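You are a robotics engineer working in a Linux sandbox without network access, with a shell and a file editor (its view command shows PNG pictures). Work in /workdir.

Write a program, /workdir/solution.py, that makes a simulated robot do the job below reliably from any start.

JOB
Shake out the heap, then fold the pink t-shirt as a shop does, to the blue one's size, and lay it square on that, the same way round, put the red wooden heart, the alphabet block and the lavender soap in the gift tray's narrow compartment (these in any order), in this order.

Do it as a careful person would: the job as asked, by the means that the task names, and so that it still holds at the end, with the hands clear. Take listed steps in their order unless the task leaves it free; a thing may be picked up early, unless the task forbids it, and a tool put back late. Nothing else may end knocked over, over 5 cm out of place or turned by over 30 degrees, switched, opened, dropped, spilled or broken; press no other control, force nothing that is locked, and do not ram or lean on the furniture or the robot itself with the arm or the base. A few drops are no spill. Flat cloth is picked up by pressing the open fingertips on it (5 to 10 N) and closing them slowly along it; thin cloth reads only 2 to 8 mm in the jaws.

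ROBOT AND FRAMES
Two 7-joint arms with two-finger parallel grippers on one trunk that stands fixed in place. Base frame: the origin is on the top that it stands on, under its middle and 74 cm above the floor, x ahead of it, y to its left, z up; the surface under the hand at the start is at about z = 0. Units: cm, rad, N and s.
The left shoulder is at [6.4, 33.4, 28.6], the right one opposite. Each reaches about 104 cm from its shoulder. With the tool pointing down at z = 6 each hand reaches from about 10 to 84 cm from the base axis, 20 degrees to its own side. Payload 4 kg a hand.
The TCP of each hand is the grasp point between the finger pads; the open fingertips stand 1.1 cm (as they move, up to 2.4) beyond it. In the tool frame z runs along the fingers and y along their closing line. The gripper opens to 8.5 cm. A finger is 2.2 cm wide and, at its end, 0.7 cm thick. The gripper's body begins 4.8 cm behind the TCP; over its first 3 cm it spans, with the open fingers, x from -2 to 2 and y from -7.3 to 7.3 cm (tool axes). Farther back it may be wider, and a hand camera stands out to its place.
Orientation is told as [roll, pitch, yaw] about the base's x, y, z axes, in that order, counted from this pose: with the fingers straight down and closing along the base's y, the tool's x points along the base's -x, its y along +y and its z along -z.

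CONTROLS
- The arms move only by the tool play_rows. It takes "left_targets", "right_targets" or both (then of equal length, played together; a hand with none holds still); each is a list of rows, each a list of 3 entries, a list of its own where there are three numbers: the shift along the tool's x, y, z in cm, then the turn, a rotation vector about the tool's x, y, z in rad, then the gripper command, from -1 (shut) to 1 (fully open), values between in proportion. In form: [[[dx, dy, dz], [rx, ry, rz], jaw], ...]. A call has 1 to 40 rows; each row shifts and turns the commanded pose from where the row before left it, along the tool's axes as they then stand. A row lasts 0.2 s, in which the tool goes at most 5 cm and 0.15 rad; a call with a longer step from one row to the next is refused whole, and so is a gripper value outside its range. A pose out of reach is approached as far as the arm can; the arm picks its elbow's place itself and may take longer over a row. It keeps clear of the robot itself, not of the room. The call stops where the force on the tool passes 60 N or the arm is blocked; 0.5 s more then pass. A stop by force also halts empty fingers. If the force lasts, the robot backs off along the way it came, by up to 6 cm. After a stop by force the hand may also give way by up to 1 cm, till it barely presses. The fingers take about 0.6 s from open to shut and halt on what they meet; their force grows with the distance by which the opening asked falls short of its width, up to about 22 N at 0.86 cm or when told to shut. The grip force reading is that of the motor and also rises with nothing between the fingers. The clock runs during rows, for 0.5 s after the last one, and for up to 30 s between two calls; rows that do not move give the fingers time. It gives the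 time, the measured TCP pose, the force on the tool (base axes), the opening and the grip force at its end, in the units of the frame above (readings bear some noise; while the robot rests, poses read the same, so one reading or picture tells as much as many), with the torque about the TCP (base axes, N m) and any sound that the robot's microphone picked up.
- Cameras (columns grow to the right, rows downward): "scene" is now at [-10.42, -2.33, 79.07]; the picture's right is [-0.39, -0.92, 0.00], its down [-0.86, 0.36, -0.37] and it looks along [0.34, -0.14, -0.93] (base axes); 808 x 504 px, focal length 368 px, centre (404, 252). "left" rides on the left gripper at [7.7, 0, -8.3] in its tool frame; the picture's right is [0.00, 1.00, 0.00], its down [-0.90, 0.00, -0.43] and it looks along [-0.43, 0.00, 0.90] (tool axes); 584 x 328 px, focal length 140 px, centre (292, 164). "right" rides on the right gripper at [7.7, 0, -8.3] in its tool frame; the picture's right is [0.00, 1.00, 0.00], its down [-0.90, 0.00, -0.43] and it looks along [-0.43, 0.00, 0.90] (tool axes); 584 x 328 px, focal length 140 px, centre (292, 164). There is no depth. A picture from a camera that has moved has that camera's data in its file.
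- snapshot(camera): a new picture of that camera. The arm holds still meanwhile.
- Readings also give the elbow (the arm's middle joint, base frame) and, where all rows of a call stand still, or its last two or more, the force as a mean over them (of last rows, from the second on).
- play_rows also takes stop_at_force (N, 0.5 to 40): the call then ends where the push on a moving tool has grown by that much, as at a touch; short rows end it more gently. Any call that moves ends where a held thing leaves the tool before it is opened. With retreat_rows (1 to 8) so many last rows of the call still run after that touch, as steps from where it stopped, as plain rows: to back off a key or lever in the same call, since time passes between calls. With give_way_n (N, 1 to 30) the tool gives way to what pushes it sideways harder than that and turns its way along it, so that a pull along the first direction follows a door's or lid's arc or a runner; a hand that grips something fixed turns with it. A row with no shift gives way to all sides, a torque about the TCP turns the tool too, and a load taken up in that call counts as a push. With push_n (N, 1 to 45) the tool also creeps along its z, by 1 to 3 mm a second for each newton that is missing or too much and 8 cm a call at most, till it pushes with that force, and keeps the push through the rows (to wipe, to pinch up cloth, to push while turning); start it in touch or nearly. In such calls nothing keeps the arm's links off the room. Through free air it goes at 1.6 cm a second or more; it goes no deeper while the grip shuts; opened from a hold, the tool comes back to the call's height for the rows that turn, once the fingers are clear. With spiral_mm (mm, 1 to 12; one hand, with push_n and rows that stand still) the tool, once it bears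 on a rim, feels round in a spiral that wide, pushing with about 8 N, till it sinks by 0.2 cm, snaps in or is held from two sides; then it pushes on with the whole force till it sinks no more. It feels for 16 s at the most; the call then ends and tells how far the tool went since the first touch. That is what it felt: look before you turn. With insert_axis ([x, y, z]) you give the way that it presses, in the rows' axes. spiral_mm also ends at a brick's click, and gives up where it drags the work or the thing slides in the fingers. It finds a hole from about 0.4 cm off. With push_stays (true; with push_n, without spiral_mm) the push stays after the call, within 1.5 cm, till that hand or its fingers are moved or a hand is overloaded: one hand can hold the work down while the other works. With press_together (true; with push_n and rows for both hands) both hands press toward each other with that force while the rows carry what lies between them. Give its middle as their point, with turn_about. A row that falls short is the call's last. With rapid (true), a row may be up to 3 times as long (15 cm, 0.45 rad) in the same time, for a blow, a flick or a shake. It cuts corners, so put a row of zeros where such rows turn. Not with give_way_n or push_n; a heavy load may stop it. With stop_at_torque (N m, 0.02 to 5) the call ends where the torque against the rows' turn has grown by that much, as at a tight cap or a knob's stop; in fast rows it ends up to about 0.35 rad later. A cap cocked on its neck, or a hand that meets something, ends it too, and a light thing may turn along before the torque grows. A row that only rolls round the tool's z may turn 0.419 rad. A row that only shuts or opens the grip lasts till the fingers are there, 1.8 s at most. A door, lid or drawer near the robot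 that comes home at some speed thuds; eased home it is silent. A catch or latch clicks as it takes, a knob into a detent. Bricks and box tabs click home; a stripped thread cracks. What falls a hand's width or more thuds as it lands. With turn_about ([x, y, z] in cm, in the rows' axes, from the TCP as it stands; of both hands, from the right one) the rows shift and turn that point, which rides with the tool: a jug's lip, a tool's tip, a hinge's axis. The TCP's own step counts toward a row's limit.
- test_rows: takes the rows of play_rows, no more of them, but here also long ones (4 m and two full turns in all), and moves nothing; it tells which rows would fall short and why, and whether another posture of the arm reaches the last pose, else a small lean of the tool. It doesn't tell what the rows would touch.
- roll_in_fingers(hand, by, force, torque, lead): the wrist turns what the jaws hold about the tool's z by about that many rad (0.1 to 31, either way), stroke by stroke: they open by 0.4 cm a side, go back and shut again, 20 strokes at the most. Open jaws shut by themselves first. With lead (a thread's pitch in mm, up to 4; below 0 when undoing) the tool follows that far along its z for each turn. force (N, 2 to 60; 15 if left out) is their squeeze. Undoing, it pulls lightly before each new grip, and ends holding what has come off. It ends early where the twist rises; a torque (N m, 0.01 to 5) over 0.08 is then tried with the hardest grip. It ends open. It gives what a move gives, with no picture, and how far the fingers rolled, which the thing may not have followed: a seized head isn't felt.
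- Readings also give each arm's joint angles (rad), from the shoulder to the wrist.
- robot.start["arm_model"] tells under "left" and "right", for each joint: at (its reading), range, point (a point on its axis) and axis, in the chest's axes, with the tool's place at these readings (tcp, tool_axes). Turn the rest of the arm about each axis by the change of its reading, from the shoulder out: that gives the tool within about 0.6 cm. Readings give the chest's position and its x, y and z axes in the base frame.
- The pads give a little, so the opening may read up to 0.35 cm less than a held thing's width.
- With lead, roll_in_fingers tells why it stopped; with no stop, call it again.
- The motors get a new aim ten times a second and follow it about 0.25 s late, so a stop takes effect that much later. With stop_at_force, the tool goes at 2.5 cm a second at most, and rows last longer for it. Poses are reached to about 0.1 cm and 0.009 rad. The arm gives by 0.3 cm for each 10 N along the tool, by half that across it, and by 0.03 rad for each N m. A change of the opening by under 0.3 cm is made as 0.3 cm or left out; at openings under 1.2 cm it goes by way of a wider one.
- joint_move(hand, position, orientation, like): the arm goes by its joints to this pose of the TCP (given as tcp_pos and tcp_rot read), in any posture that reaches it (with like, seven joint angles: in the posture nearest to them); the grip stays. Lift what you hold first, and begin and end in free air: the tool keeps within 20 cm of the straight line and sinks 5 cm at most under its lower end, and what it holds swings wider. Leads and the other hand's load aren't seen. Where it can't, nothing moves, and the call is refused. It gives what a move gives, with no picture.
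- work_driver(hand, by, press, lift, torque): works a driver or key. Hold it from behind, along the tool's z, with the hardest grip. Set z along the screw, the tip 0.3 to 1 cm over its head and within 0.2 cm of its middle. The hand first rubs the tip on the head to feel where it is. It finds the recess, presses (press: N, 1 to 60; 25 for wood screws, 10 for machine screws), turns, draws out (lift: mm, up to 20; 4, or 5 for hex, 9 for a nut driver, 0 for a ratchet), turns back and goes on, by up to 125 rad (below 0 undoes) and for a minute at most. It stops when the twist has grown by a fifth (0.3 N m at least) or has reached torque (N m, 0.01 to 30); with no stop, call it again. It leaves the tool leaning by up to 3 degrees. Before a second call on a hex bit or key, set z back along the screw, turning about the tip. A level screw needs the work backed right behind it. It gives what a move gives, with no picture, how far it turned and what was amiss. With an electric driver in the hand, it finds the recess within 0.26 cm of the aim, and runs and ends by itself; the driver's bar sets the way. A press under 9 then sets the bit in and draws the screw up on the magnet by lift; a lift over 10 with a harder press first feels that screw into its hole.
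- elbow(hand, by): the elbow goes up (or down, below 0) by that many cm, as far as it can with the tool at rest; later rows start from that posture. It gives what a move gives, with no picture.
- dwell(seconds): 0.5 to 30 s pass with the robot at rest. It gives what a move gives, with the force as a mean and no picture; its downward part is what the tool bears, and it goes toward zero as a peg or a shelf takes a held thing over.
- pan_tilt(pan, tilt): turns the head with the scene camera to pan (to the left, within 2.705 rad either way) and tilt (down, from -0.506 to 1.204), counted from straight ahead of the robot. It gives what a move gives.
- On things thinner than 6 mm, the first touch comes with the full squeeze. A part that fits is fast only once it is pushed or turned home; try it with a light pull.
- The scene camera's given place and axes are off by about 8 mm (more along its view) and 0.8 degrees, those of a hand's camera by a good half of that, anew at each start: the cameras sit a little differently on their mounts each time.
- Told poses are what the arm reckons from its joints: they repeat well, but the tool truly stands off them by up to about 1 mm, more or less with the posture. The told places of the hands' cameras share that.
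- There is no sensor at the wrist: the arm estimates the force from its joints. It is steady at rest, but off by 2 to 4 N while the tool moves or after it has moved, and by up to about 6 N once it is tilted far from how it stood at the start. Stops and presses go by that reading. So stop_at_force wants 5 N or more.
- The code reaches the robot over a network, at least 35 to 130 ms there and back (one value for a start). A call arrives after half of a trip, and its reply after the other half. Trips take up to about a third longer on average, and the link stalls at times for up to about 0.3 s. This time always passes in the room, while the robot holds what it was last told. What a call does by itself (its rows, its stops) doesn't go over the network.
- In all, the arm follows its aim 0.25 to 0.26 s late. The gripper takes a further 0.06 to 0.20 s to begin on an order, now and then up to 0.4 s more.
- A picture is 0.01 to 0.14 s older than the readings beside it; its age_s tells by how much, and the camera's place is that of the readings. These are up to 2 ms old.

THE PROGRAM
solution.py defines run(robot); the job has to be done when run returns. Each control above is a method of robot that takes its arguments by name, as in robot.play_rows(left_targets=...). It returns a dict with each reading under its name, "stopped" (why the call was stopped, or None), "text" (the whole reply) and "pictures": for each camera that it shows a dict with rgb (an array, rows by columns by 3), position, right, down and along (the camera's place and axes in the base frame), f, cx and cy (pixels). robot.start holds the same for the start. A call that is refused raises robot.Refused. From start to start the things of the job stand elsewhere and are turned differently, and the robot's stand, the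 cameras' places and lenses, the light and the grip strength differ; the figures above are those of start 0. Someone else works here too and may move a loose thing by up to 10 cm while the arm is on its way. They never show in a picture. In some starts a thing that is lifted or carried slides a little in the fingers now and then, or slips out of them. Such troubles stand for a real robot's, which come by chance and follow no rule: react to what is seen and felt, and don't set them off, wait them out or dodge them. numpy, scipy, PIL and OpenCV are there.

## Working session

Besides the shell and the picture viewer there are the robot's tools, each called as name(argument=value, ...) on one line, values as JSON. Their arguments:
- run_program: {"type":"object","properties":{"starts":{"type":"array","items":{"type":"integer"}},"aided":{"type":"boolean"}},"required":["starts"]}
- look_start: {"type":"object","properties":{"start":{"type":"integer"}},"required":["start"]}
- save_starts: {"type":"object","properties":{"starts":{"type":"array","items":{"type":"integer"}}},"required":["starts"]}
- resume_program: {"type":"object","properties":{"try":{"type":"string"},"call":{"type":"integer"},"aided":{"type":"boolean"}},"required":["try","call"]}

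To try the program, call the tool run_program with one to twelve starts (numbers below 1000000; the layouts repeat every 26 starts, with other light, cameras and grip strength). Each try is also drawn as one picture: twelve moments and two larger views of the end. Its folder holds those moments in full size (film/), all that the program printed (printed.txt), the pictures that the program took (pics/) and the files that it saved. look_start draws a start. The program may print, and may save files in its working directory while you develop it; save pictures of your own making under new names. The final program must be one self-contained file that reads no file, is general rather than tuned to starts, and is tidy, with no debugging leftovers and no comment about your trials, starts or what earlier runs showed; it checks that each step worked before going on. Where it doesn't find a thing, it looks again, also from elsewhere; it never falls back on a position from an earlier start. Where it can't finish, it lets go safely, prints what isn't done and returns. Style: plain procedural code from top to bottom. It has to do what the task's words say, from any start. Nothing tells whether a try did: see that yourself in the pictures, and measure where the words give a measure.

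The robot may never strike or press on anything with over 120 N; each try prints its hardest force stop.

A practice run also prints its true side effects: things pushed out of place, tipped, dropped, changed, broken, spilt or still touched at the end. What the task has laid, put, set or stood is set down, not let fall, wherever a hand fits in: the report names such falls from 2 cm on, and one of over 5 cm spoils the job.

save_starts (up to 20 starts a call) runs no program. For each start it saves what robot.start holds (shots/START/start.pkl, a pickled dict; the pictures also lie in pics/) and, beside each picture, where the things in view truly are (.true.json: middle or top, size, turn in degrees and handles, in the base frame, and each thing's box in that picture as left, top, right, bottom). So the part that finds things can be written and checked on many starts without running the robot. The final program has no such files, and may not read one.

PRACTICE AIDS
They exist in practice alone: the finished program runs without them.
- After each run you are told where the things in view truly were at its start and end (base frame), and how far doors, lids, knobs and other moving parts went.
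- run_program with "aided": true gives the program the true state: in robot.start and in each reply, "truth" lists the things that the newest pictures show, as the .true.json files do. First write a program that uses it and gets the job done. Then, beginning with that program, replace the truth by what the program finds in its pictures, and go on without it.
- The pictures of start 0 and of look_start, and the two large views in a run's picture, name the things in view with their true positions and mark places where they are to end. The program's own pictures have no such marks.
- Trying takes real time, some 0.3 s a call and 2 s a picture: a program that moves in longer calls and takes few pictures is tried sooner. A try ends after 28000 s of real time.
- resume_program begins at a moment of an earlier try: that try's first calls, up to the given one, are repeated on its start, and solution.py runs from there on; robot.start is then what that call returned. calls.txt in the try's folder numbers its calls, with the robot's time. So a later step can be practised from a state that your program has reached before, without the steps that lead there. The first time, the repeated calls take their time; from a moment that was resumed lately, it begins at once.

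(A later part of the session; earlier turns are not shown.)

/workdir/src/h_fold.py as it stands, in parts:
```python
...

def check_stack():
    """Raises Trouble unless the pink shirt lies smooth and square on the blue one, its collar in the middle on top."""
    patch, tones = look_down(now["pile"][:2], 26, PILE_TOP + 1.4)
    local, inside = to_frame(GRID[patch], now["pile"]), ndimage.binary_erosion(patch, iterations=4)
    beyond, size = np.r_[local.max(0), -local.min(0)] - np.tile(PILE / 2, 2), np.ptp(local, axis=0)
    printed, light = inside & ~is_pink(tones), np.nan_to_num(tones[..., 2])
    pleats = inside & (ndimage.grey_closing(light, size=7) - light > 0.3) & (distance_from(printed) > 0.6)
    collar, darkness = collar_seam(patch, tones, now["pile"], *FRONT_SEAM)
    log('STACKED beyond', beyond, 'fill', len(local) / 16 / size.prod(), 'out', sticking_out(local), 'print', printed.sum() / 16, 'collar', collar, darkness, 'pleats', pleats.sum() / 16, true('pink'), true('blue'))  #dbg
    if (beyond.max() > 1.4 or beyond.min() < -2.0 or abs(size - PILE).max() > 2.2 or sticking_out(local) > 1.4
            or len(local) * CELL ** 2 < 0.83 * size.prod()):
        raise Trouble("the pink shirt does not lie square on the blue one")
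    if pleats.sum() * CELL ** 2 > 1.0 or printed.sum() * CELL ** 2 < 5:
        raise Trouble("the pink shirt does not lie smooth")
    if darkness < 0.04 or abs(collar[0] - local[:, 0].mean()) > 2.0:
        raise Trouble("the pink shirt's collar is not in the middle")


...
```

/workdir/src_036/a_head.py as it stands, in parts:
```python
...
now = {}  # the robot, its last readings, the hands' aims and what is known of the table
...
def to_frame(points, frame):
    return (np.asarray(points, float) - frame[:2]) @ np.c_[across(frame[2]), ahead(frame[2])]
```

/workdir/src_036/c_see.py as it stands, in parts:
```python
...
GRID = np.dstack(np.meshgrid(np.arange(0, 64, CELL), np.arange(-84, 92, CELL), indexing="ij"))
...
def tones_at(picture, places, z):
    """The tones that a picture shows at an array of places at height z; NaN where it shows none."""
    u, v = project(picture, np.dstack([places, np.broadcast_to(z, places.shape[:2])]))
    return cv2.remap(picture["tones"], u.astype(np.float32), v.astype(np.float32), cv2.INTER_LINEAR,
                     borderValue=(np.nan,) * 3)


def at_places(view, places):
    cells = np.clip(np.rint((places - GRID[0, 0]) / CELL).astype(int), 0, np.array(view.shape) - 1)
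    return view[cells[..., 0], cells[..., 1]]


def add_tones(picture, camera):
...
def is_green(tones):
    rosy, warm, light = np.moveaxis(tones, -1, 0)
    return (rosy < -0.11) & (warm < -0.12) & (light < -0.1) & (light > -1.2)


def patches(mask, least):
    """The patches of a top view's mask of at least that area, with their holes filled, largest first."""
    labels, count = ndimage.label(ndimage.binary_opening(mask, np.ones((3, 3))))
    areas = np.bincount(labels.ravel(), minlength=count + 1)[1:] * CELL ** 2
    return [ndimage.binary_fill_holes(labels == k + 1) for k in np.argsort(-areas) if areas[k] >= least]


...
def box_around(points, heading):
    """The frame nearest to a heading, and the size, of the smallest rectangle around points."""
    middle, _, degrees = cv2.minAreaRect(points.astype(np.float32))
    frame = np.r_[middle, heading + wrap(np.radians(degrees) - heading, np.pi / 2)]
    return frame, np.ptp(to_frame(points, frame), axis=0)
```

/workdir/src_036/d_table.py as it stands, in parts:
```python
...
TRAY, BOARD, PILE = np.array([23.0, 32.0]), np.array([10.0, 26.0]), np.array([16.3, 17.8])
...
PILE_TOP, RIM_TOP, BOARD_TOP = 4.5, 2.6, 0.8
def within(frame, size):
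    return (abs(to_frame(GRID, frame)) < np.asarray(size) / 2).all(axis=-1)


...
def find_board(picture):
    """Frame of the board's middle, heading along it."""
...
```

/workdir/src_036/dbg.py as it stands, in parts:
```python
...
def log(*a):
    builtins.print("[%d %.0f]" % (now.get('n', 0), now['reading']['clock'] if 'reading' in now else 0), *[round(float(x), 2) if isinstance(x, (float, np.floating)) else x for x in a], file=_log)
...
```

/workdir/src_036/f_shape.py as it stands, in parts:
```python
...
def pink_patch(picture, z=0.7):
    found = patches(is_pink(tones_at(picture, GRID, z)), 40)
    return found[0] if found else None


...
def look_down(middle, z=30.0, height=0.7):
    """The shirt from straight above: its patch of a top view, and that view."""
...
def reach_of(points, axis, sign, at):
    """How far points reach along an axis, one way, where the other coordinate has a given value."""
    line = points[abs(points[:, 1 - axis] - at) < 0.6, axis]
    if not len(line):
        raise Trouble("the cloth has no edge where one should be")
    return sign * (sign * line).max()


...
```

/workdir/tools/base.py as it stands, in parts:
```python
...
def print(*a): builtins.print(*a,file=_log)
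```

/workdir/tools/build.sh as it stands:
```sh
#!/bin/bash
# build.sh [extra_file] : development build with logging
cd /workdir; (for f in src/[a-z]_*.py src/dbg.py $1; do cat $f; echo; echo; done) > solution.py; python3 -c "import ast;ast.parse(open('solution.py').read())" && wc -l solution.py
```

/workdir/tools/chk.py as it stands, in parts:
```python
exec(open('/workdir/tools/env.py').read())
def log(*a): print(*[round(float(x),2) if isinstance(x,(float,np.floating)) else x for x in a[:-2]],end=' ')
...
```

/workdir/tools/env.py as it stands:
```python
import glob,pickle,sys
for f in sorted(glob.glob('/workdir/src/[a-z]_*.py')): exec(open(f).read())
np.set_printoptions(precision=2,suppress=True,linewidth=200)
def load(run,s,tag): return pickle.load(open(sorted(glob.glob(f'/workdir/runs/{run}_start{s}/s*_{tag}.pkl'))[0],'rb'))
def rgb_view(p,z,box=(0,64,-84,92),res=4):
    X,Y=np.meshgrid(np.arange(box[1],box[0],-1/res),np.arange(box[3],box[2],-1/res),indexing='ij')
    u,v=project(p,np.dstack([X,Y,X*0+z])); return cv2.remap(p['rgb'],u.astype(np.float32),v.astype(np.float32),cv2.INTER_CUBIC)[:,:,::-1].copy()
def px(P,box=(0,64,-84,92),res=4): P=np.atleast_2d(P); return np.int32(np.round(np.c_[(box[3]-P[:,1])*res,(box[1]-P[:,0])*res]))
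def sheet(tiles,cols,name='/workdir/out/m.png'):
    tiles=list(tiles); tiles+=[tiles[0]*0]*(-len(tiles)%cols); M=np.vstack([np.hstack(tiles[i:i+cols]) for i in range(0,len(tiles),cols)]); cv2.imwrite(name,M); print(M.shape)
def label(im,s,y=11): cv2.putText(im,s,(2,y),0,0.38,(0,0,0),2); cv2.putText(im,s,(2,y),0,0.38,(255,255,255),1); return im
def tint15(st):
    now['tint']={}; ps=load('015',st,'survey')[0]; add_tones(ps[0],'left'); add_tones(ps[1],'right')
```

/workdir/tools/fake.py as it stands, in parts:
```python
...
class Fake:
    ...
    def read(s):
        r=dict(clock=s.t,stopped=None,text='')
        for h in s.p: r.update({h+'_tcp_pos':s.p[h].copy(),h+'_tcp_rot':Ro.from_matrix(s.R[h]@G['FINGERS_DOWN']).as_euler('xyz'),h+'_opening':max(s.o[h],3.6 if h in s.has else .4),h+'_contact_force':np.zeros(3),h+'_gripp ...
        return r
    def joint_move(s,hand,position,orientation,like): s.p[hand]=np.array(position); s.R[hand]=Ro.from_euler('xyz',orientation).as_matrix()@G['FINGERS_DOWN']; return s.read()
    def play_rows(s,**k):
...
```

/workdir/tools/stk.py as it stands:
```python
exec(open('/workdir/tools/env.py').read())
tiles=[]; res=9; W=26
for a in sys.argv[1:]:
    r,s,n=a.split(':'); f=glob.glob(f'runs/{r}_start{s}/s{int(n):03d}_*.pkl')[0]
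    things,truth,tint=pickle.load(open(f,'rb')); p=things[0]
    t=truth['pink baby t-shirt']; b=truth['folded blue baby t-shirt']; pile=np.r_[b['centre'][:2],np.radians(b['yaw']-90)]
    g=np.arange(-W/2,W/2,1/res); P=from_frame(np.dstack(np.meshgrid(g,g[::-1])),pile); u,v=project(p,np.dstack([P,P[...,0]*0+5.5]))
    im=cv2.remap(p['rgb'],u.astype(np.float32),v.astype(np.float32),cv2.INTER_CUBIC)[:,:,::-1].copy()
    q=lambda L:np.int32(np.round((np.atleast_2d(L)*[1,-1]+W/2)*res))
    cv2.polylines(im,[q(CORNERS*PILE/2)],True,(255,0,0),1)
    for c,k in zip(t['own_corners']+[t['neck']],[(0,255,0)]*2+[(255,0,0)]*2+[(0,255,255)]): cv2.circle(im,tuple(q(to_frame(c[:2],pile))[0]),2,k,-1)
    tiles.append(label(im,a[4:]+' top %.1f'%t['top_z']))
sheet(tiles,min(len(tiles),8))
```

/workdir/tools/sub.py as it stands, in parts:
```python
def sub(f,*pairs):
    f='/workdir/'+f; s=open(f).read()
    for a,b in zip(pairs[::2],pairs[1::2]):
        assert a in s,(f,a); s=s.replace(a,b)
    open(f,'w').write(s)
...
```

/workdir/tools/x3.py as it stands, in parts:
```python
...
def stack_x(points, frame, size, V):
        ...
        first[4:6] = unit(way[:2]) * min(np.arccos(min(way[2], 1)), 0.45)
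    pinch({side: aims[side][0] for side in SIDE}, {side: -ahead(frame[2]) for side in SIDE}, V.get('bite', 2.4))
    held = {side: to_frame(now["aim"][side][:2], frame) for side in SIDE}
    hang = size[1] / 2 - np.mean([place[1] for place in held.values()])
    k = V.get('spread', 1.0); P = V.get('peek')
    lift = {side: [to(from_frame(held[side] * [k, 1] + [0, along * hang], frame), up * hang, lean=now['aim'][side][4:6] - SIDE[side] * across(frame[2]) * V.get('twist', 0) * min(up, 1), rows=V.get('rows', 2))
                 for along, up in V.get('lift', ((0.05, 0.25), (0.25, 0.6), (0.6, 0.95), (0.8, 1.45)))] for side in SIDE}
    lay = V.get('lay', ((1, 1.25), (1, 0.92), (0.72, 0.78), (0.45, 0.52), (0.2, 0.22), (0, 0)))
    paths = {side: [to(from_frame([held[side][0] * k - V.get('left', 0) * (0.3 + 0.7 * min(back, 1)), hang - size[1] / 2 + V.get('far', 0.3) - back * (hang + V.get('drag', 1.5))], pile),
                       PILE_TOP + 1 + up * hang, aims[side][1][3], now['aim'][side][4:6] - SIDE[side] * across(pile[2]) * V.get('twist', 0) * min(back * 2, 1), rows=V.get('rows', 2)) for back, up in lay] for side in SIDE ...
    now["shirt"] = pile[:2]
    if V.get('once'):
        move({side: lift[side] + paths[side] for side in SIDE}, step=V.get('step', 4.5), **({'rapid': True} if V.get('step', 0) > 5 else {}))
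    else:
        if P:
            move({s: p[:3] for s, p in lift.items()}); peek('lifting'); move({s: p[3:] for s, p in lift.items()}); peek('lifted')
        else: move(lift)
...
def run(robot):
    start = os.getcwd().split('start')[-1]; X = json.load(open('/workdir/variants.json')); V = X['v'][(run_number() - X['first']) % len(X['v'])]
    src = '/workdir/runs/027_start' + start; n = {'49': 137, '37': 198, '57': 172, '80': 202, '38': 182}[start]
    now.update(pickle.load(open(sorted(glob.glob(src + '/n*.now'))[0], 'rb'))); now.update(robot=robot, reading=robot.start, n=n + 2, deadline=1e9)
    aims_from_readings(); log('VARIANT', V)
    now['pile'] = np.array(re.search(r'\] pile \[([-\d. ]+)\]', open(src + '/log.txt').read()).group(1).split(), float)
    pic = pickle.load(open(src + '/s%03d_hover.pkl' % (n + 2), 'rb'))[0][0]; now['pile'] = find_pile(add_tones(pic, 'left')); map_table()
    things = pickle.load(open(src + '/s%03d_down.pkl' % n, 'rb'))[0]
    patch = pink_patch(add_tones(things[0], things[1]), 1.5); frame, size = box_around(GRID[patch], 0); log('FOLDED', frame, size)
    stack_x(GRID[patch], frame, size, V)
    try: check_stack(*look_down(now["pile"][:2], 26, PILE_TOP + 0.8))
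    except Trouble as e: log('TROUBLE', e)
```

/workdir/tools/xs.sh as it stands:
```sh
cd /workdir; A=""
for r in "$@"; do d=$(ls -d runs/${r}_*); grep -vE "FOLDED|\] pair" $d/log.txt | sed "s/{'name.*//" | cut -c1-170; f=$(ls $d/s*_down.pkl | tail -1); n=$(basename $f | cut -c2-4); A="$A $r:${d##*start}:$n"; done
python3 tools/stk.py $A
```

```bash
cd /workdir; ls runs/037_start117/s2[6-9]*_hover.pkl runs/037_start117/s30*_hover.pkl runs/037_start117/s05*hover.pkl | xargs -n1 basename | tr '\n' ' '; cat > /tmp/b.py <<'E'
exec(open('/workdir/tools/env.py').read())
T=[];T2=[]
for n in (53,261,263,265,305):
    f=glob.glob(f'runs/037_start117/s{n:03d}_*.pkl')
    if not f: continue
    things,truth,tint=pickle.load(open(f[0],'rb')); now['tint']=tint; p=add_tones(things[0],things[1]); B=(5,45,-77,-37)
    t=tones_at(p,GRID,BOARD_TOP); g=ndimage.binary_closing(is_green(t),np.ones((5,5)))
    print(n,p['position'],[(box_around(GRID[q],0),q.sum()/16) for q in patches(g,30)])
    fr=np.array([24.7,-56.9,np.radians(109)]); m=within(fr,BOARD-1)&~within(fr,[6,22]); print(np.nanpercentile(t[m],[10,50,90],axis=0).T.ravel())
    T.append(rgb_view(p,.8,B,8)); X,Y=np.meshgrid(np.arange(45,5,-1/8),np.arange(-37,-77,-1/8),indexing='ij'); T2.append(np.uint8(at_places(g,np.dstack([X,Y]))[...,None]*[255,255,255]))
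sheet(T+T2,len(T))
E
python3 /tmp/b.py
```

```text
s051_hover.pkl s053_hover.pkl s261_hover.pkl s263_hover.pkl s265_hover.pkl s271_hover.pkl s273_hover.pkl s275_hover.pkl s281_hover.pkl s283_hover.pkl s285_hover.pkl s291_hover.pkl s293_hover.pkl s295_hover.pkl s301_hover.pkl s303_hover.pkl s305_hover.pkl 53 [ 39.12 -56.79  49.26] [((array([ 25.02, -56.58,   0.32]), array([24.51,  9.33])), np.float64(172.0))]
[-0.26 -0.22 -0.12 -0.26 -0.19 -0.09 -0.66 -0.45 -0.28]
261 [ 39.29 -56.64  33.17] [((array([ 24.1 , -53.92,   0.34]), array([18.84,  9.38])), np.float64(135.3125))]
[-0.28 -0.23 -0.13 -0.27 -0.17 -0.03 -0.89 -0.52 -0.36]
263 [ 39.32 -56.49  41.32] [((array([ 24.35, -54.8 ,   0.32]), array([20.71,  9.33])), np.float64(166.625))]
[-0.26 -0.22 -0.13 -0.27 -0.18 -0.07 -0.75 -0.48 -0.32]
265 [ 39.33 -56.48  49.27] [((array([ 25.03, -56.45,   0.32]), array([24.11,  9.25])), np.float64(169.9375))]
[-0.26 -0.22 -0.12 -0.27 -0.19 -0.08 -0.72 -0.49 -0.33]
305 [ 39.29 -56.53  49.31] [((array([ 25.09, -56.64,   0.32]), array([24.51,  9.25])), np.float64(172.0625))]
[-0.25 -0.22 -0.11 -0.27 -0.18 -0.07 -0.73 -0.52 -0.35]
(640, 1600, 3)
```

View /workdir/out/m.png

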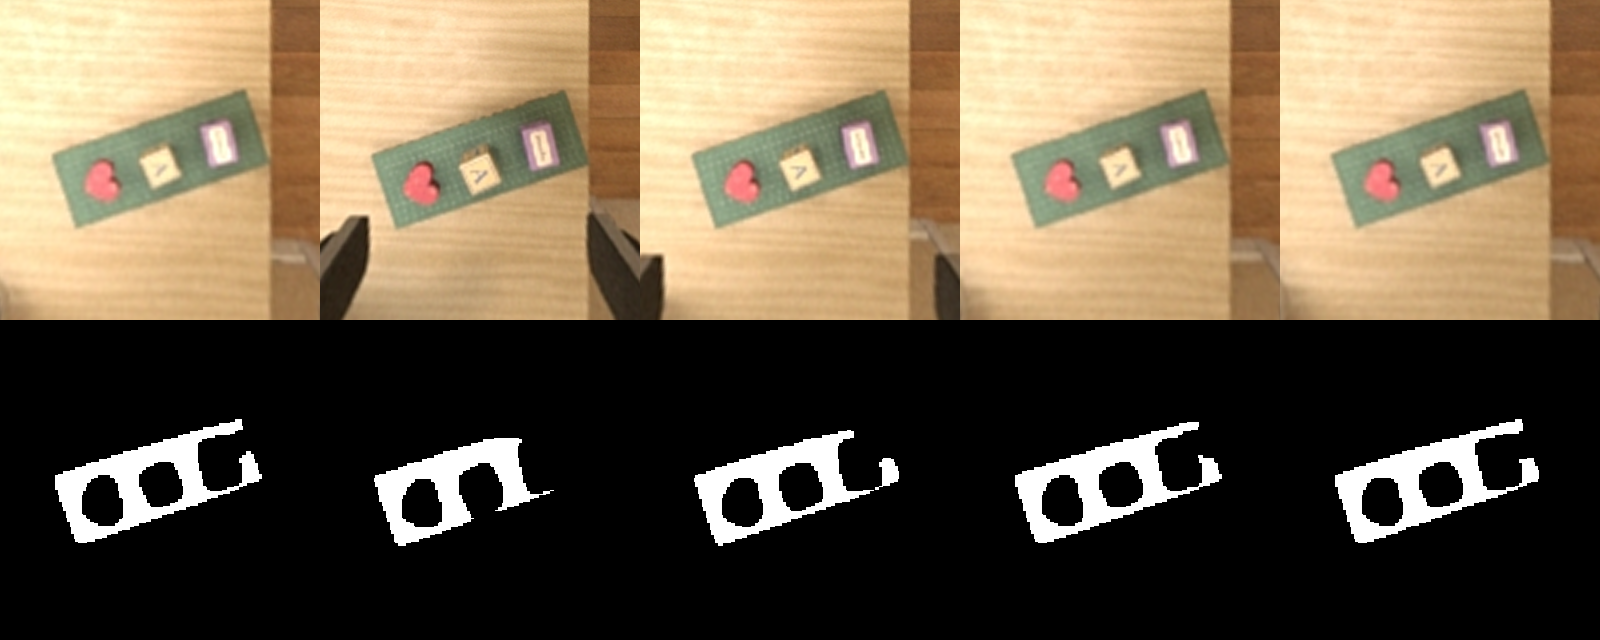

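```bash
cd /workdir; cat > /tmp/b.py <<'E'
exec(open('/workdir/tools/env.py').read())
import re, collections
sets=[(-0.11,-0.12,-0.1),(-0.11,-0.04,-0.1),(-0.11,0.03,-0.1),(-0.09,0.0,-0.15),(-0.09,0.06,-0.15)]
R=collections.defaultdict(list)
for d in sorted(glob.glob('runs/02[57]_*')+glob.glob('runs/037_*')):
    L=open(d+'/log.txt').read(); ns=[int(n) for n in re.findall(r'\[(\d+) \d+\] board ',L)][::2]
    fs=[f for n in ns for f in glob.glob(d+'/s%03d_hover.pkl'%n)]+glob.glob(d+'/s*_survey.pkl')[:1]
    if '117' in d: fs+=[d+'/s%d_hover.pkl'%n for n in (261,263,265)]
    for f in fs:
        things,truth,tint=pickle.load(open(f,'rb')); now['tint']=tint; b=truth.get('small green board')
        if b is None: continue
        p=add_tones(things[1],'right') if 'survey' in f else add_tones(things[0],things[1])
        for s in sets:
            is_green=lambda t:(t[...,0]<s[0])&(t[...,1]<s[1])&(t[...,2]<s[2])&(t[...,2]>-1.2)
            fr=find_board(p); R[s,'survey' in f].append(np.nan if fr is None else np.linalg.norm(fr[:2]-b['centre'][:2]))
for k,v in sorted(R.items(),key=lambda kv:kv[0][1]): v=np.array(v); print(k,len(v),'miss',np.isnan(v).sum(),'err',np.nanpercentile(v,[50,90,100]))
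E
time python3 /tmp/b.py; grep -n "is_green" src/*.py; cat src/j_find.py src/k_items.py
```

```text
((-0.11, -0.12, -0.1), False) 78 miss 3 err [0.32 0.72 1.14]
((-0.11, -0.04, -0.1), False) 78 miss 1 err [0.28 0.72 1.  ]
((-0.11, 0.03, -0.1), False) 78 miss 0 err [0.27 0.73 1.02]
((-0.09, 0.0, -0.15), False) 78 miss 0 err [0.3  0.71 1.04]
((-0.09, 0.06, -0.15), False) 78 miss 0 err [0.33 0.73 1.03]
((-0.11, -0.12, -0.1), True) 36 miss 0 err [0.38 0.7  0.89]
((-0.11, -0.04, -0.1), True) 36 miss 0 err [0.38 0.76 0.98]
((-0.11, 0.03, -0.1), True) 36 miss 0 err [0.4  0.76 1.04]
((-0.09, 0.0, -0.15), True) 36 miss 0 err [0.41 0.74 0.98]
((-0.09, 0.06, -0.15), True) 36 miss 0 err [0.41 0.74 1.03]
src/c_see.py:103:def is_green(tones):
src/d_table.py:35:    green = ndimage.binary_closing(is_green(tones_at(picture, GRID, BOARD_TOP)), np.ones((5, 5)))
# ---------------------------------------------------------------- finding the small things and the tray

ITEMS = {"heart": 1.8, "soap": 2.2, "block": 3.6}  # their heights


def open_to_search(picture, places):
    """Which places a picture shows steeply enough, the pile and what lies beyond the tray left out."""
    local = to_frame(places, now["pile"])
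    return ((np.linalg.norm(places - picture["position"][:2], axis=-1) < picture["position"][2] - 3)
            & (abs(local).max(axis=-1) > 12) & (local[..., 0] > -14) & ~at_places(now["off_table"], places))


def find_block(picture):
    """A square of wood with an edge on every side and a dark letter in its middle."""
    local = np.dstack(np.meshgrid(*[np.arange(-22, 22, 0.125)] * 2, indexing="ij"))
    best = 0.03, None
    for heading in np.arange(0, np.pi / 2, 0.1):
        places = from_frame(local, np.r_[picture["position"][:2], heading])
        rosy, warm, light = np.moveaxis(np.nan_to_num(tones_at(picture, places, 4.1), nan=-1), -1, 0)
        wood = ((abs(rosy) < 0.2) & (warm > -0.12)).astype(np.float32)
        ring_wood, ring_light, ring_square = (
            (cv2.blur(tone, (23, 23)) * 23 ** 2 - cv2.blur(tone, (17, 17)) * 17 ** 2) / (23 ** 2 - 17 ** 2)
            for tone in (wood, light + warm, (light + warm) ** 2))
        letter = ring_light - cv2.erode(cv2.blur(light + warm, (3, 3)), np.ones((9, 9)))
        sides = []
        for axis, size in enumerate(((21, 3), (3, 21))):
            edge = cv2.blur(abs(np.gradient(light, axis=axis)) + abs(np.gradient(warm, axis=axis)), size)
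            sides += [np.roll(edge, shift, axis) for shift in (-14, 14)]
        lettered = (ring_wood > 0.9) & (letter > 0.25) & (ring_square - ring_light ** 2 < (0.33 * letter) ** 2)
        scores = lettered * open_to_search(picture, places) * 4 / sum(1 / (side + 1e-4) for side in sides)
        if scores.max() > best[0]:
            best = scores.max(), np.r_[places.reshape(-1, 2)[scores.argmax()], heading]
    now['bs'] = best[0]  #dbg
    return best[1]


def find_item(name, picture):
    """The frame of the heart, the soap or the block, heading across its narrow way; None if not seen."""
    if name == "block":
        return find_block(picture)
    rosy, warm, _ = np.moveaxis(tones_at(picture, GRID, 0.5 + 0.7 * ITEMS[name]), -1, 0)
    mask = (rosy > 0.45) & (warm > 0)
    if name == "soap":
        purple = (rosy > 0.17) & (warm < -0.03) & ~ndimage.binary_dilation(mask & (warm > 0.08), iterations=6)
        mask = ndimage.binary_closing(purple, np.ones((9, 9)))
    for patch in patches(mask & open_to_search(picture, GRID), 7):
        frame, size = box_around(GRID[patch], 0.0)
        if size.max() < 7:
            return np.r_[GRID[patch].mean(0), frame[2] + np.pi / 2 * (size[0] < size[1])]
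    return None


def find_tray(picture, guess):
    """The frame, near a guess, in which the tray's rims run along bright lines; None if they don't."""
    x, y = TRAY / 2 - 0.25
    rims = np.vstack([np.linspace([-x, level], [x, level], 24) for level in (-y, DIVIDER, y)]
                     + [np.linspace([side, -y], [side, y], 30) for side in (-x, x)])
    light = np.nan_to_num(tones_at(picture, GRID, RIM_TOP)[..., 2])
    ridges = np.clip(light - ndimage.grey_opening(light, size=6), 0, 0.2)
    for reach, swing, blur in ((5, 0.12, 2.0), (0.6, 0.024, 0.7)):
        frames = guess + np.array(list(itertools.product(*[np.linspace(-reach, reach, 21)] * 2,
                                                         np.linspace(-swing, swing, 9))))
        scores = at_places(ndimage.gaussian_filter(ridges, blur),
                           np.array([from_frame(rims, frame) for frame in frames])).mean(axis=1)
        guess = frames[scores.argmax()]
    now['ts'] = scores.max()  #dbg
    return guess if scores.max() > 0.055 else None
# ---------------------------------------------------------------- filling the narrow compartment

SLOTS = {"block": -6.4, "soap": 0.0, "heart": 6.4}  # from the compartment's middle, to the right
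CARRY_HEIGHT, OVER_RIM = 4.0, 5.3


def in_compartment(place):
    return (abs(to_frame(place, now["tray"]) + [0, COMPARTMENT_FROM_TRAY]) < [9.7, 2.3]).all()


def look_at_tray(side):
    """Find the tray anew, and note how low a hand may go while it handles the small things."""
    for z in (22, 30, 38):
        picture = hover(from_frame([0, -3], tray_of(now["pile"])), z, side)
        pile = find_pile(picture, covered=True) if z > 22 else None
        tray = find_tray(picture, tray_of(now["pile"] if pile is None else pile))
        log('tray', tray, now['ts'], true('compartment'))  #dbg
        if tray is not None:
            now.update(tray=tray, pile=np.r_[from_frame([0, TRAY_FROM_PILE], tray), tray[2]])
            return map_heights((now["board"], BOARD + 1, BOARD_TOP + 0.2), (tray, TRAY, 0.6),
                               (now["pile"], PILE + 2, PILE_TOP + 4))
    raise Trouble("the tray is not in sight")


def search_item(name, first):
    """An item's frame, looked for from over a place and then along the way from the board to the tray."""
    compartment = from_frame([0, -COMPARTMENT_FROM_TRAY], now["tray"])
    places = [first, *from_frame([(0, 10), (0, -10)], now["board"]), *np.linspace(compartment, now["board"][:2], 4)[:3],
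              *from_frame([(-14, 0), (14, 0)], now["board"]), now["middle"]]
    for place in places:
        found = find_item(name, hover(np.clip(place, [18, -60], [52, 66]), 14, upright=False))
        log('search', name, place, found, now.get('bs'), true(name))  #dbg
        if found is not None:
            return found
    raise Trouble("the %s is not in sight" % name)


def plan_item(name, found):
    """The hand for an item, and its aims for taking it and for setting it down with the jaws along the compartment."""
    tray = now["tray"]
    slot, along = from_frame([SLOTS[name], -COMPARTMENT_FROM_TRAY], tray), tray[2] + np.pi / 2
    closings = [found[2], found[2] + np.pi / 2][:1 + (name == "block")]
    if (abs(to_frame(found[:2], tray)) < TRAY / 2).all():
        closings = [along]
    plans = [{side: [aim_at(found[:2], 1.5, closing), aim_at(slot, 1.5, closing + wrap(along - closing, np.pi) + turn)]}
             for side in SIDE for closing in closings for turn in (0, -np.pi, np.pi)]
    (side, (take, put)), = easiest(plans)[1].items()
    log('item', name, side, take, put, easiest(plans)[2])  #dbg
    return side, take, put


def take_item(name, side, aim):
    """Look at an item from near, close the jaws on it and lift it; gives its width."""
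    travel({side: to(aim[:2], 12, aim[3], (0, 0), 6.4)}, 12)
    for back, z in ((0, 9), (0, 14), (5, 12)):
        move({side: [to(aim[:2] + back * ahead(aim[3]), z)]})
        picture = look(side)
        found = find_item(name, picture)
        keep('near', {k: v for k, v in picture.items() if k != 'tones'}, side)  #dbg
        log('near', name, found, true(name))  #dbg
        if found is not None and np.linalg.norm(found[:2] - aim[:2]) < 3:
            break
    else:
        raise Trouble("the %s is not where it was" % name)
    move({side: [to(found[:2], 8), to(z=6)]})
    if lower(side) > 1.0:
        raise Trouble("a finger came down on a thing")
    move({side: [to(opening=0, rows=5)]})
    width = float(reading(side, "opening"))
    hands('took')  #dbg
    if width < 1.2:
        raise Trouble("the jaws missed the %s" % name)
    move({side: [to(z=CARRY_HEIGHT, rows=3)]})
    return width


def set_item_down(side, aim, width):
    """Carry an item low into the compartment from its right end, set it down and let go."""
    tray = now["tray"]
    entry = from_frame([TRAY[0] / 2 + 5, -COMPARTMENT_FROM_TRAY], tray)
    move({side: [to(entry, yaw=aim[3]), to(z=OVER_RIM, rows=2), to(aim[:2])]}, step=2.5)
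    for shift in (0, -1, 1):
        move({side: [to(z=CARRY_HEIGHT), to(aim[:2] + shift * ahead(tray[2]), rows=2)]})
        if reading(side, "opening") < 1.2:
            raise Trouble("a thing slipped from the hand")
        if lower(side) < 1.4:
            break
    hands('set down')  #dbg
    move({side: [to(opening=width + 1.3, rows=5), to(z=6, rows=4), to(z=12)]})


def put_item(name):
    """Bring an item into the compartment, till it is seen to lie there."""
    found = search_item(name, now["board"][:2])
    if not in_compartment(found[:2]):
        look_at_tray(plan_item(name, found)[0])
        side, take, put = plan_item(name, found)
        step_aside(OTHER[side], take, put)
        set_item_down(side, put, take_item(name, side, take))
        if not in_compartment(search_item(name, put[:2])[:2]):
            raise Trouble("the %s is not in the compartment" % name)
real	0m8.524s
user	0m8.927s
sys	0m0.128s
```

```bash
cd /workdir; python3 - <<'E'
exec(open('/workdir/tools/sub.py').read())
sub('src/c_see.py',"(rosy < -0.11) & (warm < -0.12)","(rosy < -0.10) & (warm < 0.03)")
sub('tools/x3.py',"held[side][0] * k - V.get","held[side][0] * (k if back > 0.3 else V.get('end', k)) - V.get","check_stack(*look_down(now[\"pile\"][:2], 26, PILE_TOP + 0.8))","check_stack()")
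E
echo '{"first":38,"v":[{"twist":0.32,"spread":1.0,"end":1.08,"inset":1.8,"far":-0.3,"left":0.7},{"twist":0.32,"spread":0.9,"end":1.08,"inset":1.8,"far":-0.3,"left":0.7},{"twist":0.5,"spread":1.0,"end":1.08,"inset":1.8,"far":-0.3,"left":0.7},{"twist":0.32,"spread":1.0,"end":1.08,"inset":1.2,"far":-0.3,"left":0.7}]}' > variants.json; tools/build.sh tools/x3.py
```

```text
1643 solution.py
```

resume_program(try="027_start49", call=139, aided=true)

```text
start 49: the program ran to its end; ended at 292 s after 16 calls; force stops 0; side effects: gift board was pushed out of place; picture: runs/038_start49/film.png
truly, at the start (base frame, cm): pink baby t-shirt middle [36.4, 6.3, 3.4], its own corners (two of the hem, then the upper outer ends) [[40.3, 1.5, 0.2], [38.6, 4.6, 0.2], [41.5, 14.3, 0.6], [27.4, 2.6, 0.1]], the middle of its top edge [32.1, 14.3, 0.8], 23% lying open; red wooden heart middle [42.3, -16.4, 1.7], turned 118.0 degrees; gift tray's narrow compartment top [24.9, 43.6, 0.5], turned 106.0 degrees; alphabet block middle [35.5, -20.0, 2.6], turned 124.0 degrees; lavender soap middle [28.7, -23.5, 1.9], turned 113.0 degrees; small green board middle [35.5, -20.0, 0.4], turned 118.0 degrees
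truly, at the end (base frame, cm): pink baby t-shirt middle [41.4, 48.4, 6.0], its own corners (two of the hem, then the upper outer ends) [[35.8, 39.6, 5.3], [34.5, 49.4, 6.9], [40.4, 43.6, 6.4], [37.6, 49.8, 6.4]], the middle of its top edge [33.8, 47.0, 5.7], 26% lying open; red wooden heart middle [46.5, -24.4, 1.7], turned 117.0 degrees; gift tray's narrow compartment top [24.9, 43.6, 0.5], turned 106.0 degrees; alphabet block middle [39.6, -27.9, 2.6], turned 123.0 degrees; lavender soap middle [32.9, -31.4, 1.9], turned 112.0 degrees; folded blue baby t-shirt middle [40.4, 48.4, 3.5], turned 107.0 degrees; folded yellow baby t-shirt middle [39.9, 47.7, 1.5], turned 106.0 degrees; white gift tray middle [36.3, 47.0, 1.3], turned 106.0 degrees; small green board middle [39.6, -27.9, 0.4], turned 117.0 degrees; rose-print napkin middle [21.0, 72.3, 1.8], its own corners [[24.1, 65.5, 0.1], [33.5, 74.9, 0.3], [10.0, 75.1, 0.1], [13.5, 64.7, 0.2]], 27% lying open
```

resume_program(try="027_start49", call=139, aided=true)

```text
start 49: the program ran to its end; ended at 294 s after 16 calls; force stops 0; side effects: gift board was pushed out of place; picture: runs/039_start49/film.png
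truly, at the start (base frame, cm): pink baby t-shirt middle [36.4, 6.3, 3.4], its own corners (two of the hem, then the upper outer ends) [[40.3, 1.5, 0.2], [38.6, 4.6, 0.2], [41.5, 14.3, 0.6], [27.4, 2.6, 0.1]], the middle of its top edge [32.1, 14.3, 0.8], 23% lying open; red wooden heart middle [42.3, -16.4, 1.7], turned 118.0 degrees; gift tray's narrow compartment top [24.9, 43.6, 0.5], turned 106.0 degrees; alphabet block middle [35.5, -20.0, 2.6], turned 124.0 degrees; lavender soap middle [28.7, -23.5, 1.9], turned 113.0 degrees; small green board middle [35.5, -20.0, 0.4], turned 118.0 degrees
truly, at the end (base frame, cm): pink baby t-shirt middle [41.4, 48.6, 6.0], its own corners (two of the hem, then the upper outer ends) [[35.3, 40.6, 5.4], [31.8, 49.8, 6.1], [40.6, 43.8, 6.2], [38.2, 50.5, 6.8]], the middle of its top edge [33.1, 47.3, 6.0], 27% lying open; red wooden heart middle [46.5, -24.4, 1.7], turned 117.0 degrees; gift tray's narrow compartment top [24.9, 43.6, 0.5], turned 106.0 degrees; alphabet block middle [39.6, -27.9, 2.6], turned 123.0 degrees; lavender soap middle [32.9, -31.4, 1.9], turned 112.0 degrees; folded blue baby t-shirt middle [40.4, 48.4, 3.5], turned 107.0 degrees; folded yellow baby t-shirt middle [39.9, 47.7, 1.5], turned 106.0 degrees; white gift tray middle [36.3, 47.0, 1.3], turned 106.0 degrees; small green board middle [39.6, -27.9, 0.4], turned 117.0 degrees; rose-print napkin middle [21.0, 72.3, 1.8], its own corners [[24.1, 65.5, 0.1], [33.5, 74.9, 0.3], [10.0, 75.1, 0.1], [13.5, 64.7, 0.2]], 27% lying open
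```

resume_program(try="027_start49", call=139, aided=true)

```text
start 49: the program ran to its end; ended at 292 s after 16 calls; force stops 0; side effects: gift board was pushed out of place; picture: runs/040_start49/film.png
truly, at the start (base frame, cm): pink baby t-shirt middle [36.4, 6.3, 3.4], its own corners (two of the hem, then the upper outer ends) [[40.3, 1.5, 0.2], [38.6, 4.6, 0.2], [41.5, 14.3, 0.6], [27.4, 2.6, 0.1]], the middle of its top edge [32.1, 14.3, 0.8], 23% lying open; red wooden heart middle [42.3, -16.4, 1.7], turned 118.0 degrees; gift tray's narrow compartment top [24.9, 43.6, 0.5], turned 106.0 degrees; alphabet block middle [35.5, -20.0, 2.6], turned 124.0 degrees; lavender soap middle [28.7, -23.5, 1.9], turned 113.0 degrees; small green board middle [35.5, -20.0, 0.4], turned 118.0 degrees
truly, at the end (base frame, cm): pink baby t-shirt middle [41.7, 48.5, 5.9], its own corners (two of the hem, then the upper outer ends) [[37.5, 40.4, 5.8], [31.9, 50.4, 5.7], [41.4, 43.9, 6.2], [38.2, 49.8, 6.4]], the middle of its top edge [33.9, 47.0, 5.8], 26% lying open; red wooden heart middle [46.5, -24.4, 1.7], turned 117.0 degrees; gift tray's narrow compartment top [24.9, 43.6, 0.5], turned 106.0 degrees; alphabet block middle [39.6, -27.9, 2.6], turned 123.0 degrees; lavender soap middle [32.9, -31.4, 1.9], turned 112.0 degrees; folded blue baby t-shirt middle [40.4, 48.4, 3.5], turned 107.0 degrees; folded yellow baby t-shirt middle [39.9, 47.7, 1.5], turned 106.0 degrees; white gift tray middle [36.3, 47.0, 1.3], turned 106.0 degrees; small green board middle [39.6, -27.9, 0.4], turned 117.0 degrees; rose-print napkin middle [21.0, 72.3, 1.8], its own corners [[24.1, 65.5, 0.1], [33.5, 74.9, 0.3], [10.0, 75.1, 0.1], [13.5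, 64.7, 0.2]], 27% lying open
```

resume_program(try="027_start49", call=139, aided=true)

```text
start 49: the program ran to its end; ended at 293 s after 16 calls; force stops 0; side effects: gift board was pushed out of place; picture: runs/041_start49/film.png
truly, at the start (base frame, cm): pink baby t-shirt middle [36.4, 6.3, 3.4], its own corners (two of the hem, then the upper outer ends) [[40.3, 1.5, 0.2], [38.6, 4.6, 0.2], [41.5, 14.3, 0.6], [27.4, 2.6, 0.1]], the middle of its top edge [32.1, 14.3, 0.8], 23% lying open; red wooden heart middle [42.3, -16.4, 1.7], turned 118.0 degrees; gift tray's narrow compartment top [24.9, 43.6, 0.5], turned 106.0 degrees; alphabet block middle [35.5, -20.0, 2.6], turned 124.0 degrees; lavender soap middle [28.7, -23.5, 1.9], turned 113.0 degrees; small green board middle [35.5, -20.0, 0.4], turned 118.0 degrees
truly, at the end (base frame, cm): pink baby t-shirt middle [41.2, 48.9, 5.9], its own corners (two of the hem, then the upper outer ends) [[35.1, 40.2, 5.1], [31.9, 50.6, 5.4], [39.9, 44.1, 6.1], [38.1, 50.9, 6.7]], the middle of its top edge [33.0, 48.5, 5.8], 28% lying open; red wooden heart middle [46.5, -24.4, 1.7], turned 117.0 degrees; gift tray's narrow compartment top [24.9, 43.6, 0.5], turned 106.0 degrees; alphabet block middle [39.6, -27.9, 2.6], turned 123.0 degrees; lavender soap middle [32.9, -31.4, 1.9], turned 112.0 degrees; folded blue baby t-shirt middle [40.3, 48.4, 3.5], turned 107.0 degrees; folded yellow baby t-shirt middle [39.9, 47.7, 1.5], turned 106.0 degrees; white gift tray middle [36.3, 47.0, 1.3], turned 106.0 degrees; small green board middle [39.6, -27.9, 0.4], turned 117.0 degrees; rose-print napkin middle [21.0, 72.3, 1.8], its own corners [[24.1, 65.5, 0.1], [33.5, 74.9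, 0.3], [10.0, 75.1, 0.1], [13.5, 64.7, 0.2]], 27% lying open
```

```bash
cd /workdir; bash tools/xs.sh 038 039 040 041
```

```text
[140 265] VARIANT {'twist': 0.32, 'spread': 1.0, 'end': 1.08, 'inset': 1.8, 'far': -0.3, 'left': 0.7}
[146 274] pinched tilt [ -2.8 -17.5] l:[39.2 10.1  1.9] F[-1.  -0.5 -0.5] o0.64 j3 -0.09 r:[38.8 -1.5  2. ] F[1.  0.  0.1] o0.48 j3 -0.67
[150 282] PEEK arrived z 24.0 hem [6.3 1.8 8.7] [-3.6  2.7  8.9] sleeves [ 3.7  0.3 15.7] [-3.2 -0.4 15.4] neck [-2.4 -2.1  9.3]
[152 285] PEEK laid z 5.5 hem [  7.  -12.9   5.1] [ -2.8 -11.2   7.4] sleeves [ 4.5 -7.5  6.5] [-2.6 -8.8  6.6] neck [ -1.3 -13.3   5.5]
[155 292] STACKED beyond [ 0.5  0.1 -0.1 -1. ] fill 0.88 out 0.66 print 7.44 collar [-0.5 -2.8] 0.11 pleats 0.0 
[140 265] VARIANT {'twist': 0.32, 'spread': 0.9, 'end': 1.08, 'inset': 1.8, 'far': -0.3, 'left': 0.7}
[146 274] pinched tilt [ -2.5 -17.4] l:[39.1 10.1  1.9] F[ 0.6  0.6 -1.2] o0.64 j3 -0.07 r:[38.7 -1.5  2.1] F[ 1.2 -1.3 -0.3] o0.48 j3 -0.72
[150 282] PEEK arrived z 24.0 hem [5.6 1.7 9. ] [-2.3  1.4  8.5] sleeves [ 4.   0.5 15.9] [-2.6 -0.9 15.4] neck [-1.5 -2.4  9. ]
[152 285] PEEK laid z 5.5 hem [  5.7 -13.5   5.4] [ -4.1 -14.1   6.1] sleeves [ 4.4 -7.6  6.3] [-2.9 -8.1  6.9] neck [ -1.4 -13.8   5.9]
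[155 293] STACKED beyond [-0.1  0.1  0.2 -0.5] fill 0.9 out 0.42 print 9.19 collar [-0.8 -3. ] 0.12 pleats 0.0 
[140 265] VARIANT {'twist': 0.5, 'spread': 1.0, 'end': 1.08, 'inset': 1.8, 'far': -0.3, 'left': 0.7}
[146 274] pinched tilt [ -2.1 -18.2] l:[39.2 10.1  1.9] F[-0.1  0.9 -2. ] o0.64 j3 -0.08 r:[38.9 -1.5  2. ] F[ 1.3 -0.3  0.1] o0.64 j3 -0.74
[150 282] PEEK arrived z 23.9 hem [5.  1.5 8.6] [-4.   1.9  8.8] sleeves [ 3.7  0.4 15.6] [-3.  -0.6 15.5] neck [-2.3 -2.3  9.2]
[152 285] PEEK laid z 5.5 hem [  6.3 -12.    5.7] [ -4.4 -13.7   5.6] sleeves [ 4.4 -6.9  6.2] [-2.3 -8.6  6.6] neck [ -1.1 -13.4   6. ]
[155 292] STACKED beyond [ 0.6  0.5 -0.1 -0.6] fill 0.86 out 0.72 print 6.94 collar [-0.5 -2.5] 0.1 pleats 0.0 
[140 265] VARIANT {'twist': 0.32, 'spread': 1.0, 'end': 1.08, 'inset': 1.2, 'far': -0.3, 'left': 0.7}
[146 274] pinched tilt [ -2.6 -17.9] l:[39.3 10.6  1.8] F[-1.8  2.1 -2.8] o0.64 j3 0.02 r:[38.6 -2.1  1.8] F[ 1.  -2.2  0.5] o0.36 j3 -0.45
[150 282] PEEK arrived z 24.0 hem [5.2 1.2 9.3] [-4.3  2.1  8.7] sleeves [ 4.1  0.1 16.1] [-2.8 -0.4 16.1] neck [-1.8 -2.   9.4]
[152 285] PEEK laid z 5.5 hem [  6.4 -13.    4.9] [ -4.4 -13.3   5.5] sleeves [ 4.1 -7.4  6.1] [-3.2 -8.1  7. ] neck [ -1.8 -13.6   5.4]
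[155 293] STACKED beyond [-0.3 -0.   0.9 -0.3] fill 0.9 out 0.31 print 11.06 collar [-1.5 -3. ] 0.12 pleats 0.0 
(234, 936, 3)
```

```bash
cd /workdir; cat > /tmp/w.py <<'E'
exec(open('/workdir/tools/env.py').read())
import re
S=[];P=[]
for d in sorted(glob.glob('runs/027_*')+glob.glob('runs/037_*')):
    for l in open(d+'/log.txt'):
        if 'FOLDED' in l:
            n=int(re.match(r'\[(\d+)',l).group(1)); things,truth,tint=pickle.load(open(d+'/s%03d_down.pkl'%n,'rb')); now['tint']=tint
            pts=GRID[pink_patch(add_tones(things[0],things[1]),1.2)]; fr,size=box_around(pts,0); L=to_frame(pts,fr)+[0,size[1]/2]
            w=lambda y:reach_of(L,0,1,y)-reach_of(L,0,-1,y)
            try:
                if size[1]>25: S.append([w(y) for y in (2,6,11,16,21,26,29)])
                else: P.append([w(y) for y in (1.5,4,8,12,14.5)])
            except Trouble: pass
print(len(S),np.mean(S,0),np.std(S,0)); print(len(P),np.mean(P,0),np.std(P,0))
E
python3 /tmp/w.py
```

```text
39 [14.86 15.08 15.23 15.07 14.76 14.78 14.59] [0.53 0.52 0.51 0.57 0.52 0.5  0.47]
37 [15.57 15.45 15.36 15.22 14.89] [0.69 0.66 0.52 0.48 0.44]
```

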